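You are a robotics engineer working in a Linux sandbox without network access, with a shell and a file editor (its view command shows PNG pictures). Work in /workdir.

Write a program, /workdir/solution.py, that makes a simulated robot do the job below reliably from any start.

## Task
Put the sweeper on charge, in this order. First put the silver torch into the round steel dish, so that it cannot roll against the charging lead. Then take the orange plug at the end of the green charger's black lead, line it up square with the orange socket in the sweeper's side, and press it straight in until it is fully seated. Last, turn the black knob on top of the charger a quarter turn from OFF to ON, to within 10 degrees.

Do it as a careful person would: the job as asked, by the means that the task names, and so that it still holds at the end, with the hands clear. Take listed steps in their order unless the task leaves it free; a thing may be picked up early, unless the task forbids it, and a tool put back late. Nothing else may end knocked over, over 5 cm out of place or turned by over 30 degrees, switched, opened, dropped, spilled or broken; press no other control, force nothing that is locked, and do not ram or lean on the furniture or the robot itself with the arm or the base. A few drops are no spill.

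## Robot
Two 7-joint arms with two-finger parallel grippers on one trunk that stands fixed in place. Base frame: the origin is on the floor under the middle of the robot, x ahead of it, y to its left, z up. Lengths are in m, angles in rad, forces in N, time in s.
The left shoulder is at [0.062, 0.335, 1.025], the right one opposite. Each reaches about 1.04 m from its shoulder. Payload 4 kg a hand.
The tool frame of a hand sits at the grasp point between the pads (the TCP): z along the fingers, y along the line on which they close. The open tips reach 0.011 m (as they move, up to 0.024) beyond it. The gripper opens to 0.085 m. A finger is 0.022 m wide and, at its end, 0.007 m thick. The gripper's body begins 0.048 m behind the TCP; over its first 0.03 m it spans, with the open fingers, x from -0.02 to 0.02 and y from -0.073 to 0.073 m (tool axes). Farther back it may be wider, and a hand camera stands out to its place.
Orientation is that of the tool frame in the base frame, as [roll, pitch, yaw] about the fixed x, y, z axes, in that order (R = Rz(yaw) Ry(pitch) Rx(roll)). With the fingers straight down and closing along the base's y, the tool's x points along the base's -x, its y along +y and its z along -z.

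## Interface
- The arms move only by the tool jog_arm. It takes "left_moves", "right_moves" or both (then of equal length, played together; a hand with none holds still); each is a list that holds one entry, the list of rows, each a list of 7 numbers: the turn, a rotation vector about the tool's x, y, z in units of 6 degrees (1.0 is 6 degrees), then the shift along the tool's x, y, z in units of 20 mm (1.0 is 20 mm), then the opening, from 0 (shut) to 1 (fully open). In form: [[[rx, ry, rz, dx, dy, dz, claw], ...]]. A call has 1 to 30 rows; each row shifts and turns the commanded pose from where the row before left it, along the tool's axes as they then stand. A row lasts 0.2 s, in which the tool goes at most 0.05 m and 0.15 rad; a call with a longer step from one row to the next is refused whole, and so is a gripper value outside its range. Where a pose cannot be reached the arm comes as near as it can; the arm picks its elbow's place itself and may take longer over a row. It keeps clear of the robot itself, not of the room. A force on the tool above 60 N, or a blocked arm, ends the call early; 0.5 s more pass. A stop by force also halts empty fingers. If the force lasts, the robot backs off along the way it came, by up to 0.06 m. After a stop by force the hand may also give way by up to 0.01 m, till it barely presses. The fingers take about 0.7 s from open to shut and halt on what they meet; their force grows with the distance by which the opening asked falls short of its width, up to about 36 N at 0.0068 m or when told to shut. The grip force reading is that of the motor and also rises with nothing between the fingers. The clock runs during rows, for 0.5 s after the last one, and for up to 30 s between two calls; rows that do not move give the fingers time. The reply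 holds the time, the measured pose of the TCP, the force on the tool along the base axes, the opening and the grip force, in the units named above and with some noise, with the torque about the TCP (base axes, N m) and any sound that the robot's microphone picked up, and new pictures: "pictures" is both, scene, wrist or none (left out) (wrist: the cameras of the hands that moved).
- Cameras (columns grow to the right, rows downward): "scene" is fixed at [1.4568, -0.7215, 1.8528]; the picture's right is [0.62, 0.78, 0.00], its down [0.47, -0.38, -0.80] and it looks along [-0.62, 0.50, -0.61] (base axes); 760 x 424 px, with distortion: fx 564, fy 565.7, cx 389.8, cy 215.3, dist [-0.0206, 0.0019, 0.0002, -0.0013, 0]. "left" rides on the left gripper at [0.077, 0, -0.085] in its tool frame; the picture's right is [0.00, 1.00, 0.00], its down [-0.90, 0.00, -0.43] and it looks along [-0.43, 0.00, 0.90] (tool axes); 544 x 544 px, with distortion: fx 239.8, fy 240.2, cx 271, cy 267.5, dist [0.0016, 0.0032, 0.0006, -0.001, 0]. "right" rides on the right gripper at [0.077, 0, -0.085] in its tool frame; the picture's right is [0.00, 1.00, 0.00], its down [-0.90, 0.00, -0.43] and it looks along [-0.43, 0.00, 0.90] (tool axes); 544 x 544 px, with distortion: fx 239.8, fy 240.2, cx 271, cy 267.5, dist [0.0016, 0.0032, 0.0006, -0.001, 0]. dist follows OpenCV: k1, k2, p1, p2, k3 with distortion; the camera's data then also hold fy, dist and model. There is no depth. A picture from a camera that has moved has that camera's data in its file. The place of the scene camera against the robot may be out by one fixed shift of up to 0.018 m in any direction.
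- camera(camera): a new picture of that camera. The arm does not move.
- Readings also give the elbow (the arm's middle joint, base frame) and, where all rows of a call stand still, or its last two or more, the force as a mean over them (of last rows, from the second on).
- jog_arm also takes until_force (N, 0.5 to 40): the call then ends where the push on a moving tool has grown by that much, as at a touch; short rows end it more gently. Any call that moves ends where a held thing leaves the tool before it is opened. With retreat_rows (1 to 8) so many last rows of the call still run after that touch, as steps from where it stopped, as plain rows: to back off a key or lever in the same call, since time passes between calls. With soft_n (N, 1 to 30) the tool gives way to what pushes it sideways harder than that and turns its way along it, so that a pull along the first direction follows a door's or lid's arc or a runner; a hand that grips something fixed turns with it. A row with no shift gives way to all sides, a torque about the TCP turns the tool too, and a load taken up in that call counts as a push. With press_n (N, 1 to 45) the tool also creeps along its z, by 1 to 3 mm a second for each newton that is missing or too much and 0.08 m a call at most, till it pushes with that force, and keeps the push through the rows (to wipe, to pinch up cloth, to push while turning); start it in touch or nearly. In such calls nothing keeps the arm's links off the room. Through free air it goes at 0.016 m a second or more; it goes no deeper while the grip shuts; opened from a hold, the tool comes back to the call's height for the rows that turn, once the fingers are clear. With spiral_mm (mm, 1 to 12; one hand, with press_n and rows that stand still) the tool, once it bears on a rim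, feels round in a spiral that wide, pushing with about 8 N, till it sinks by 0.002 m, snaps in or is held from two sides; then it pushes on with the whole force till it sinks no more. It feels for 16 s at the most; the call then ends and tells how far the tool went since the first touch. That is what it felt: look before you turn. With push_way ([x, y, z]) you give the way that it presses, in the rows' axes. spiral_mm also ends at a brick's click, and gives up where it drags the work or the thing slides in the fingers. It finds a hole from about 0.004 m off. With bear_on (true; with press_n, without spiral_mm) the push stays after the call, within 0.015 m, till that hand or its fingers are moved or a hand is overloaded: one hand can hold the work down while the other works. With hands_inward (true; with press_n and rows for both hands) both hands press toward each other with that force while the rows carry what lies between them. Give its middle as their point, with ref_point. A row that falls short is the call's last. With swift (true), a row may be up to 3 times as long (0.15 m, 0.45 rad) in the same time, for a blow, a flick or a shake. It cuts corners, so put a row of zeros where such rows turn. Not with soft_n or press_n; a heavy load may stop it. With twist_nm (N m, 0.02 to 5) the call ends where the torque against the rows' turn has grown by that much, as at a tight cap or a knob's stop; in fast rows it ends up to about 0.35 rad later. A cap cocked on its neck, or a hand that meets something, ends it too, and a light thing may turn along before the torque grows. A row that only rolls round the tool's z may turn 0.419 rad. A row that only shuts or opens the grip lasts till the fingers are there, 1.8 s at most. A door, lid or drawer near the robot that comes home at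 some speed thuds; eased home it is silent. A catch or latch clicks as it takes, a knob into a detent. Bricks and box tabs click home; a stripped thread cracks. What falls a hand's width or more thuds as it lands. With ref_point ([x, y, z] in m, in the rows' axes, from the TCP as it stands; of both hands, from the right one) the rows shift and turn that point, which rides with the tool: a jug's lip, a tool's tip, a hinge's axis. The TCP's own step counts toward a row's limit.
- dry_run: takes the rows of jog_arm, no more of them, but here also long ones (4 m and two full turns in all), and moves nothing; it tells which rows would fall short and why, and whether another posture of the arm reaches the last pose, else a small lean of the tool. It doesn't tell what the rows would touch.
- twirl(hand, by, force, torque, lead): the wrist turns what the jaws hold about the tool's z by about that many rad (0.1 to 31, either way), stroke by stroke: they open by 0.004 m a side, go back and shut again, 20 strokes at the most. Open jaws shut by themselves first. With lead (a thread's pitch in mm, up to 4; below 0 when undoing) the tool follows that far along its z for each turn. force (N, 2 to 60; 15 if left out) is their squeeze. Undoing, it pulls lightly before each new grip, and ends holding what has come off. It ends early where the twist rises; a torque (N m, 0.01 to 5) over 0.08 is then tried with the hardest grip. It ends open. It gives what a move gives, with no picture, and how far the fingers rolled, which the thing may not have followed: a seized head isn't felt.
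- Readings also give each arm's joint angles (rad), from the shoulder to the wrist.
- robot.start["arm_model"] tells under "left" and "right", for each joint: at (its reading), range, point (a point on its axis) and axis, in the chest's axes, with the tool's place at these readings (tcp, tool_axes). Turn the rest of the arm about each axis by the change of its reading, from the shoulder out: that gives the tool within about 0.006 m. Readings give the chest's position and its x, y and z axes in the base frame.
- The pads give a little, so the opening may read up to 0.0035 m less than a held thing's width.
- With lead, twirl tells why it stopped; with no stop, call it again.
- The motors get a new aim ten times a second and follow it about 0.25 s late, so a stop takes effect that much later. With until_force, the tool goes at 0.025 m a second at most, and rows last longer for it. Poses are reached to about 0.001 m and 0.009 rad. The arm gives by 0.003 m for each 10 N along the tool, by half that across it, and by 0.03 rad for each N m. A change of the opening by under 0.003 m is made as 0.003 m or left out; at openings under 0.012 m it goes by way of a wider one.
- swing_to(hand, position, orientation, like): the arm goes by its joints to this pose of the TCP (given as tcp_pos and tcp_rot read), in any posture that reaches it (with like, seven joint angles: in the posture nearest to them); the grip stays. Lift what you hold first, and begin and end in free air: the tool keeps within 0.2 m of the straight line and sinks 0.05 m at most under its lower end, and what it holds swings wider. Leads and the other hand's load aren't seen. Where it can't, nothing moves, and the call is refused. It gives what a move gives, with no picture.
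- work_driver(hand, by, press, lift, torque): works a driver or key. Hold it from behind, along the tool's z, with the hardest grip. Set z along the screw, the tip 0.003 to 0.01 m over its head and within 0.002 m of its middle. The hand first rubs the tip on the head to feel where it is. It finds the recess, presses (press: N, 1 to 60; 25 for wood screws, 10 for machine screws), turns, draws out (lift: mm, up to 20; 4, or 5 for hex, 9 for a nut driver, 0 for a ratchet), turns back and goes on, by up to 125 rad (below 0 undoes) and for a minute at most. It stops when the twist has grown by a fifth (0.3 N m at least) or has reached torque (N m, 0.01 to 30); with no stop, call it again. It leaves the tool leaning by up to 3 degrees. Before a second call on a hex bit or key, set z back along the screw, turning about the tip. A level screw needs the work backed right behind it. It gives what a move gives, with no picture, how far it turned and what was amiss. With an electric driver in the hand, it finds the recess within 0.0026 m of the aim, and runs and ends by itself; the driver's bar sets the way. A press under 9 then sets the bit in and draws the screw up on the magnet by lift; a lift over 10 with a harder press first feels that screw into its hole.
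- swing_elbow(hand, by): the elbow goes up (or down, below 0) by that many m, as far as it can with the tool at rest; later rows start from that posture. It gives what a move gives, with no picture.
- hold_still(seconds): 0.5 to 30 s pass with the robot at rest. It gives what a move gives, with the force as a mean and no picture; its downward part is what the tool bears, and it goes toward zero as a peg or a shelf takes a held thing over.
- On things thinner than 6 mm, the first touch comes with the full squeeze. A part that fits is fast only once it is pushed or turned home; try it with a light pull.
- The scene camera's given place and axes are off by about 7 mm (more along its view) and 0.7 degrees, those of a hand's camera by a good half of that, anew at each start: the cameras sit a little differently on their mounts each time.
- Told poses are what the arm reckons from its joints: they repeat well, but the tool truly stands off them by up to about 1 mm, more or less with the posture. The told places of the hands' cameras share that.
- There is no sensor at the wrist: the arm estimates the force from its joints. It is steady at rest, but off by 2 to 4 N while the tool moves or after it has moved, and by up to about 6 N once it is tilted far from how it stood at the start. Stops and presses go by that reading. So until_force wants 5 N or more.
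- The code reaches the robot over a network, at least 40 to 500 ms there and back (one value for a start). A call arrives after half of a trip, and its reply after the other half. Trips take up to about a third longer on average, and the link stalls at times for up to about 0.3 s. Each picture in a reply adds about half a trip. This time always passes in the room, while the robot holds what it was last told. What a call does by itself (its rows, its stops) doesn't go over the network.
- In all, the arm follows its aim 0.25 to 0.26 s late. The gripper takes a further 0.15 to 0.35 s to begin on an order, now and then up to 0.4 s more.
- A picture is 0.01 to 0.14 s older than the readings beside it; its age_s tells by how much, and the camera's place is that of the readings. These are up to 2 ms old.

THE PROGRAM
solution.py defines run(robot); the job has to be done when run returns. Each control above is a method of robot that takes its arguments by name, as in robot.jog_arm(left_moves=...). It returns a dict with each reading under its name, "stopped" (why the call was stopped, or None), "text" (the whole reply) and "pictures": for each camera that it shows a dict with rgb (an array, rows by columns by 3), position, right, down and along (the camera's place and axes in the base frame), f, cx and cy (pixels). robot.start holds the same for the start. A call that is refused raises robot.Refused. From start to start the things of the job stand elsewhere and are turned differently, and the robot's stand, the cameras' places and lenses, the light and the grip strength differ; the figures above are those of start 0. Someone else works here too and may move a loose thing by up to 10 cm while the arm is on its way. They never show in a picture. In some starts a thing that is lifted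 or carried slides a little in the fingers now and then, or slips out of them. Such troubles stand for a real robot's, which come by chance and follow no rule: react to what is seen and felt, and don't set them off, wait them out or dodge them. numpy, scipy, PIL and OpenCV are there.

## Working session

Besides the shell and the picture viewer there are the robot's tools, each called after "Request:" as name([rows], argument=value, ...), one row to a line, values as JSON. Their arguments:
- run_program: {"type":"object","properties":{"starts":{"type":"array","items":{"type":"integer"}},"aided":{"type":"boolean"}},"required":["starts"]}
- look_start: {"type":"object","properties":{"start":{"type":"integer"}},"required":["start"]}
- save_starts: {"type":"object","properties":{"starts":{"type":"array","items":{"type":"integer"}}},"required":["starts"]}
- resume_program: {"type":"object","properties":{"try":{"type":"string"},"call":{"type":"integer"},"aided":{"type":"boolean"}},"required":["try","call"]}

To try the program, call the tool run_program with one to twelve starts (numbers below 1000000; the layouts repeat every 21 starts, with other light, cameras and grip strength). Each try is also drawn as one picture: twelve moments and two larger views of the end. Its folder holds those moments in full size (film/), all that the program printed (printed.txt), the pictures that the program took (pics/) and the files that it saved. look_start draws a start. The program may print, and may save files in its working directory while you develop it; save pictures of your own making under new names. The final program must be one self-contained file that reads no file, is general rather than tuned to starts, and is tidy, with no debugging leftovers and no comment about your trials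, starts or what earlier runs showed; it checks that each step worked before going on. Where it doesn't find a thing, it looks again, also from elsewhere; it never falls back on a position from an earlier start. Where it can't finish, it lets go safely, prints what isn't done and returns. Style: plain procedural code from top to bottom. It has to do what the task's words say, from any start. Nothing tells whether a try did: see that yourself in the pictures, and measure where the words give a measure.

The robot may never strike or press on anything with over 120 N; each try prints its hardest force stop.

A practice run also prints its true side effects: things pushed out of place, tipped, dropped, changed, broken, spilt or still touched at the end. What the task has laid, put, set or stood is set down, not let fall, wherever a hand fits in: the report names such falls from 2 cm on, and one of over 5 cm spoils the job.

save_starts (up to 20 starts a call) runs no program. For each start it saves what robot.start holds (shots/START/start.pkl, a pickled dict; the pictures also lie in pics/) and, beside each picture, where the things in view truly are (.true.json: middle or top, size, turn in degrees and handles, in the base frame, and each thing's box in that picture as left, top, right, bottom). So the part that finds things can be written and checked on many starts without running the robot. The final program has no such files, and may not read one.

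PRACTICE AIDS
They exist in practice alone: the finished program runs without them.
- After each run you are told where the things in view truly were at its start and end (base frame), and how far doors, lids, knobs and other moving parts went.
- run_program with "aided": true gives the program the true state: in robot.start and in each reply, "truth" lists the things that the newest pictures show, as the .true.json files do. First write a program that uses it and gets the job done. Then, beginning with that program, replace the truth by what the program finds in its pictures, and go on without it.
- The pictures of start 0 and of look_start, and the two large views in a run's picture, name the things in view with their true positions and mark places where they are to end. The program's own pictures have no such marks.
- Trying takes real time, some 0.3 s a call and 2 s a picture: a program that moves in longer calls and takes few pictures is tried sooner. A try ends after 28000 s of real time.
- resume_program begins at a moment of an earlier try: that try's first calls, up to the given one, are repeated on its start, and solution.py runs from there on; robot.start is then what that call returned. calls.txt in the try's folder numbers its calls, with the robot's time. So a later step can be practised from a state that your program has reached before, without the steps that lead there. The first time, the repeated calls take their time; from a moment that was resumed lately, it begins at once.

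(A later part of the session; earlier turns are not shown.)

Request:
run_program(starts=[100,103,107])

```text
start 100: the program ran to its end; ended at 236 s after 92 calls; force stops 0; side effects: none; picture: runs/040_start100/film.png
truly, at the start (base frame, m): torch middle [0.839, -0.092, 0.922], turned 144.0 degrees; steel parts dish middle [0.938, 0.015, 0.921], turned 125.0 degrees; orange charge plug middle [0.654, 0.144, 0.918], turned -45.0 degrees; orange charge socket middle [0.532, 0.441, 0.859], turned -45.0 degrees; charger switch middle [0.396, -0.176, 1.01], turned to 0.0 degrees (shut 0.0, open 90.0); measuring jug middle [0.559, -0.304, 0.972], turned 55.0 degrees; sweeper key middle [0.559, 0.544, 1.165], turned -45.0 degrees; blue horn button middle [0.595, 0.515, 1.155], slid to -0.0 (shut 0.0, open 0.004); charger cord middle [0.557, -0.006, 0.905]
truly, at the end (base frame, m): torch middle [0.966, 0.019, 0.952], turned -169.0 degrees; steel parts dish middle [0.938, 0.015, 0.921], turned 125.0 degrees; orange charge plug middle [0.523, 0.431, 0.891], turned 145.0 degrees; orange charge socket middle [0.532, 0.441, 0.859], turned -45.0 degrees; charger switch middle [0.396, -0.176, 1.01], turned to 90.0 degrees (shut 0.0, open 90.0); measuring jug middle [0.559, -0.304, 0.972], turned 55.0 degrees; charger cord middle [0.57, 0.164, 0.932]; sweeper key middle [0.559, 0.544, 1.165], turned -45.0 degrees; blue horn button middle [0.595, 0.515, 1.155], slid to -0.0 (shut 0.0, open 0.004)
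truly, parts that move: charger switch turns from 0 (shut) to 90 (open) degrees: 0 at the start, 0 to 90 on the way, 90 at the end; blue horn button slides from 0 (shut) to 4 (open) mm: -0 at the start, -0 to -0 on the way, -0 at the end; left cab door turns from 0 (shut) to 100 (open) degrees: 0 at the start, 0 to 0 on the way, 0 at the end; red parking brake lever turns from 0 (shut) to 100 (open) degrees: -0 at the start, -0 to -0 on the way, -0 at the end; left drive lever turns from 0 (shut) to 12 (open) degrees: 0.1 at the start, 0.1 to 0.1 on the way, 0.1 at the end; outlet flap turns from 0 (shut) to 85 (open) degrees: -0 at the start, -0 to -0 on the way, -0 at the end
Trying again, since the left arm has no free way from where it stands.
The sweeper is on charge.

start 103: the program ran to its end; ended at 250 s after 99 calls; force stops 0; side effects: none; picture: runs/040_start103/film.png
truly, at the start (base frame, m): torch middle [0.886, -0.169, 0.922], turned -71.0 degrees; steel parts dish middle [0.993, -0.023, 0.921], turned -46.0 degrees; orange charge plug middle [0.689, 0.109, 0.918], turned -45.0 degrees; orange charge socket middle [0.568, 0.405, 0.859], turned -45.0 degrees; charger switch middle [0.431, -0.212, 1.01], turned to 0.0 degrees (shut 0.0, open 90.0); measuring jug middle [0.594, -0.339, 0.972], turned 55.0 degrees; sweeper key middle [0.594, 0.509, 1.165], turned -45.0 degrees
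truly, at the end (base frame, m): torch middle [0.971, -0.022, 0.951], turned 8.0 degrees; steel parts dish middle [0.993, -0.023, 0.921], turned -46.0 degrees; orange charge plug middle [0.559, 0.396, 0.891], turned 132.0 degrees; orange charge socket middle [0.568, 0.405, 0.859], turned -45.0 degrees; charger switch middle [0.432, -0.212, 1.01], turned to 89.8 degrees (shut 0.0, open 90.0); charger cord middle [0.604, 0.126, 0.931]; measuring jug middle [0.594, -0.339, 0.972], turned 55.0 degrees; sweeper key middle [0.594, 0.509, 1.165], turned -45.0 degrees
truly, parts that move: charger switch turns from 0 (shut) to 90 (open) degrees: 0 at the start, 0 to 89.8 on the way, 89.8 at the end; left cab door turns from 0 (shut) to 100 (open) degrees: 0 at the start, 0 to 0 on the way, 0 at the end; red parking brake lever turns from 0 (shut) to 100 (open) degrees: -0 at the start, -0 to -0 on the way, -0 at the end; left drive lever turns from 0 (shut) to 12 (open) degrees: 0.1 at the start, 0.1 to 0.1 on the way, 0.1 at the end; outlet flap turns from 0 (shut) to 85 (open) degrees: -0 at the start, -0 to -0 on the way, -0 at the end
The sweeper is on charge.

start 107: the program ran to its end; ended at 199 s after 95 calls; force stops 0; side effects: none; picture: runs/040_start107/film.png
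truly, at the start (base frame, m): torch middle [0.675, 0.497, 0.922], turned 26.0 degrees; steel parts dish middle [0.662, 0.655, 0.921], turned -102.0 degrees; orange charge plug middle [0.36, 0.565, 0.918], turned 0.0 degrees; orange charge socket middle [0.065, 0.688, 0.859], turned 0.0 degrees; charger switch middle [0.404, 0.155, 1.01], turned to 0.0 degrees (shut 0.0, open 90.0); charger cord middle [0.398, 0.39, 0.905]; measuring jug middle [0.61, 0.18, 0.972], turned 100.0 degrees
truly, at the end (base frame, m): torch middle [0.639, 0.641, 0.952], turned 29.0 degrees; steel parts dish middle [0.662, 0.655, 0.921], turned -101.0 degrees; orange charge plug middle [0.065, 0.675, 0.891], turned -129.0 degrees; orange charge socket middle [0.065, 0.688, 0.859], turned 0.0 degrees; charger switch middle [0.405, 0.156, 1.01], turned to 90.0 degrees (shut 0.0, open 90.0); charger cord middle [0.283, 0.531, 0.941]; measuring jug middle [0.61, 0.18, 0.972], turned 100.0 degrees
truly, parts that move: charger switch turns from 0 (shut) to 90 (open) degrees: 0 at the start, 0 to 90 on the way, 90 at the end; red parking brake lever turns from 0 (shut) to 100 (open) degrees: -0 at the start, -0 to -0 on the way, -0 at the end; left drive lever turns from 0 (shut) to 12 (open) degrees: 0.1 at the start, 0.1 to 0.1 on the way, 0.1 at the end; outlet flap turns from 0 (shut) to 85 (open) degrees: -0 at the start, -0 to -0 on the way, -0 at the end
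Trying again, since the torch slipped out of the fingers.
The sweeper is on charge.
```

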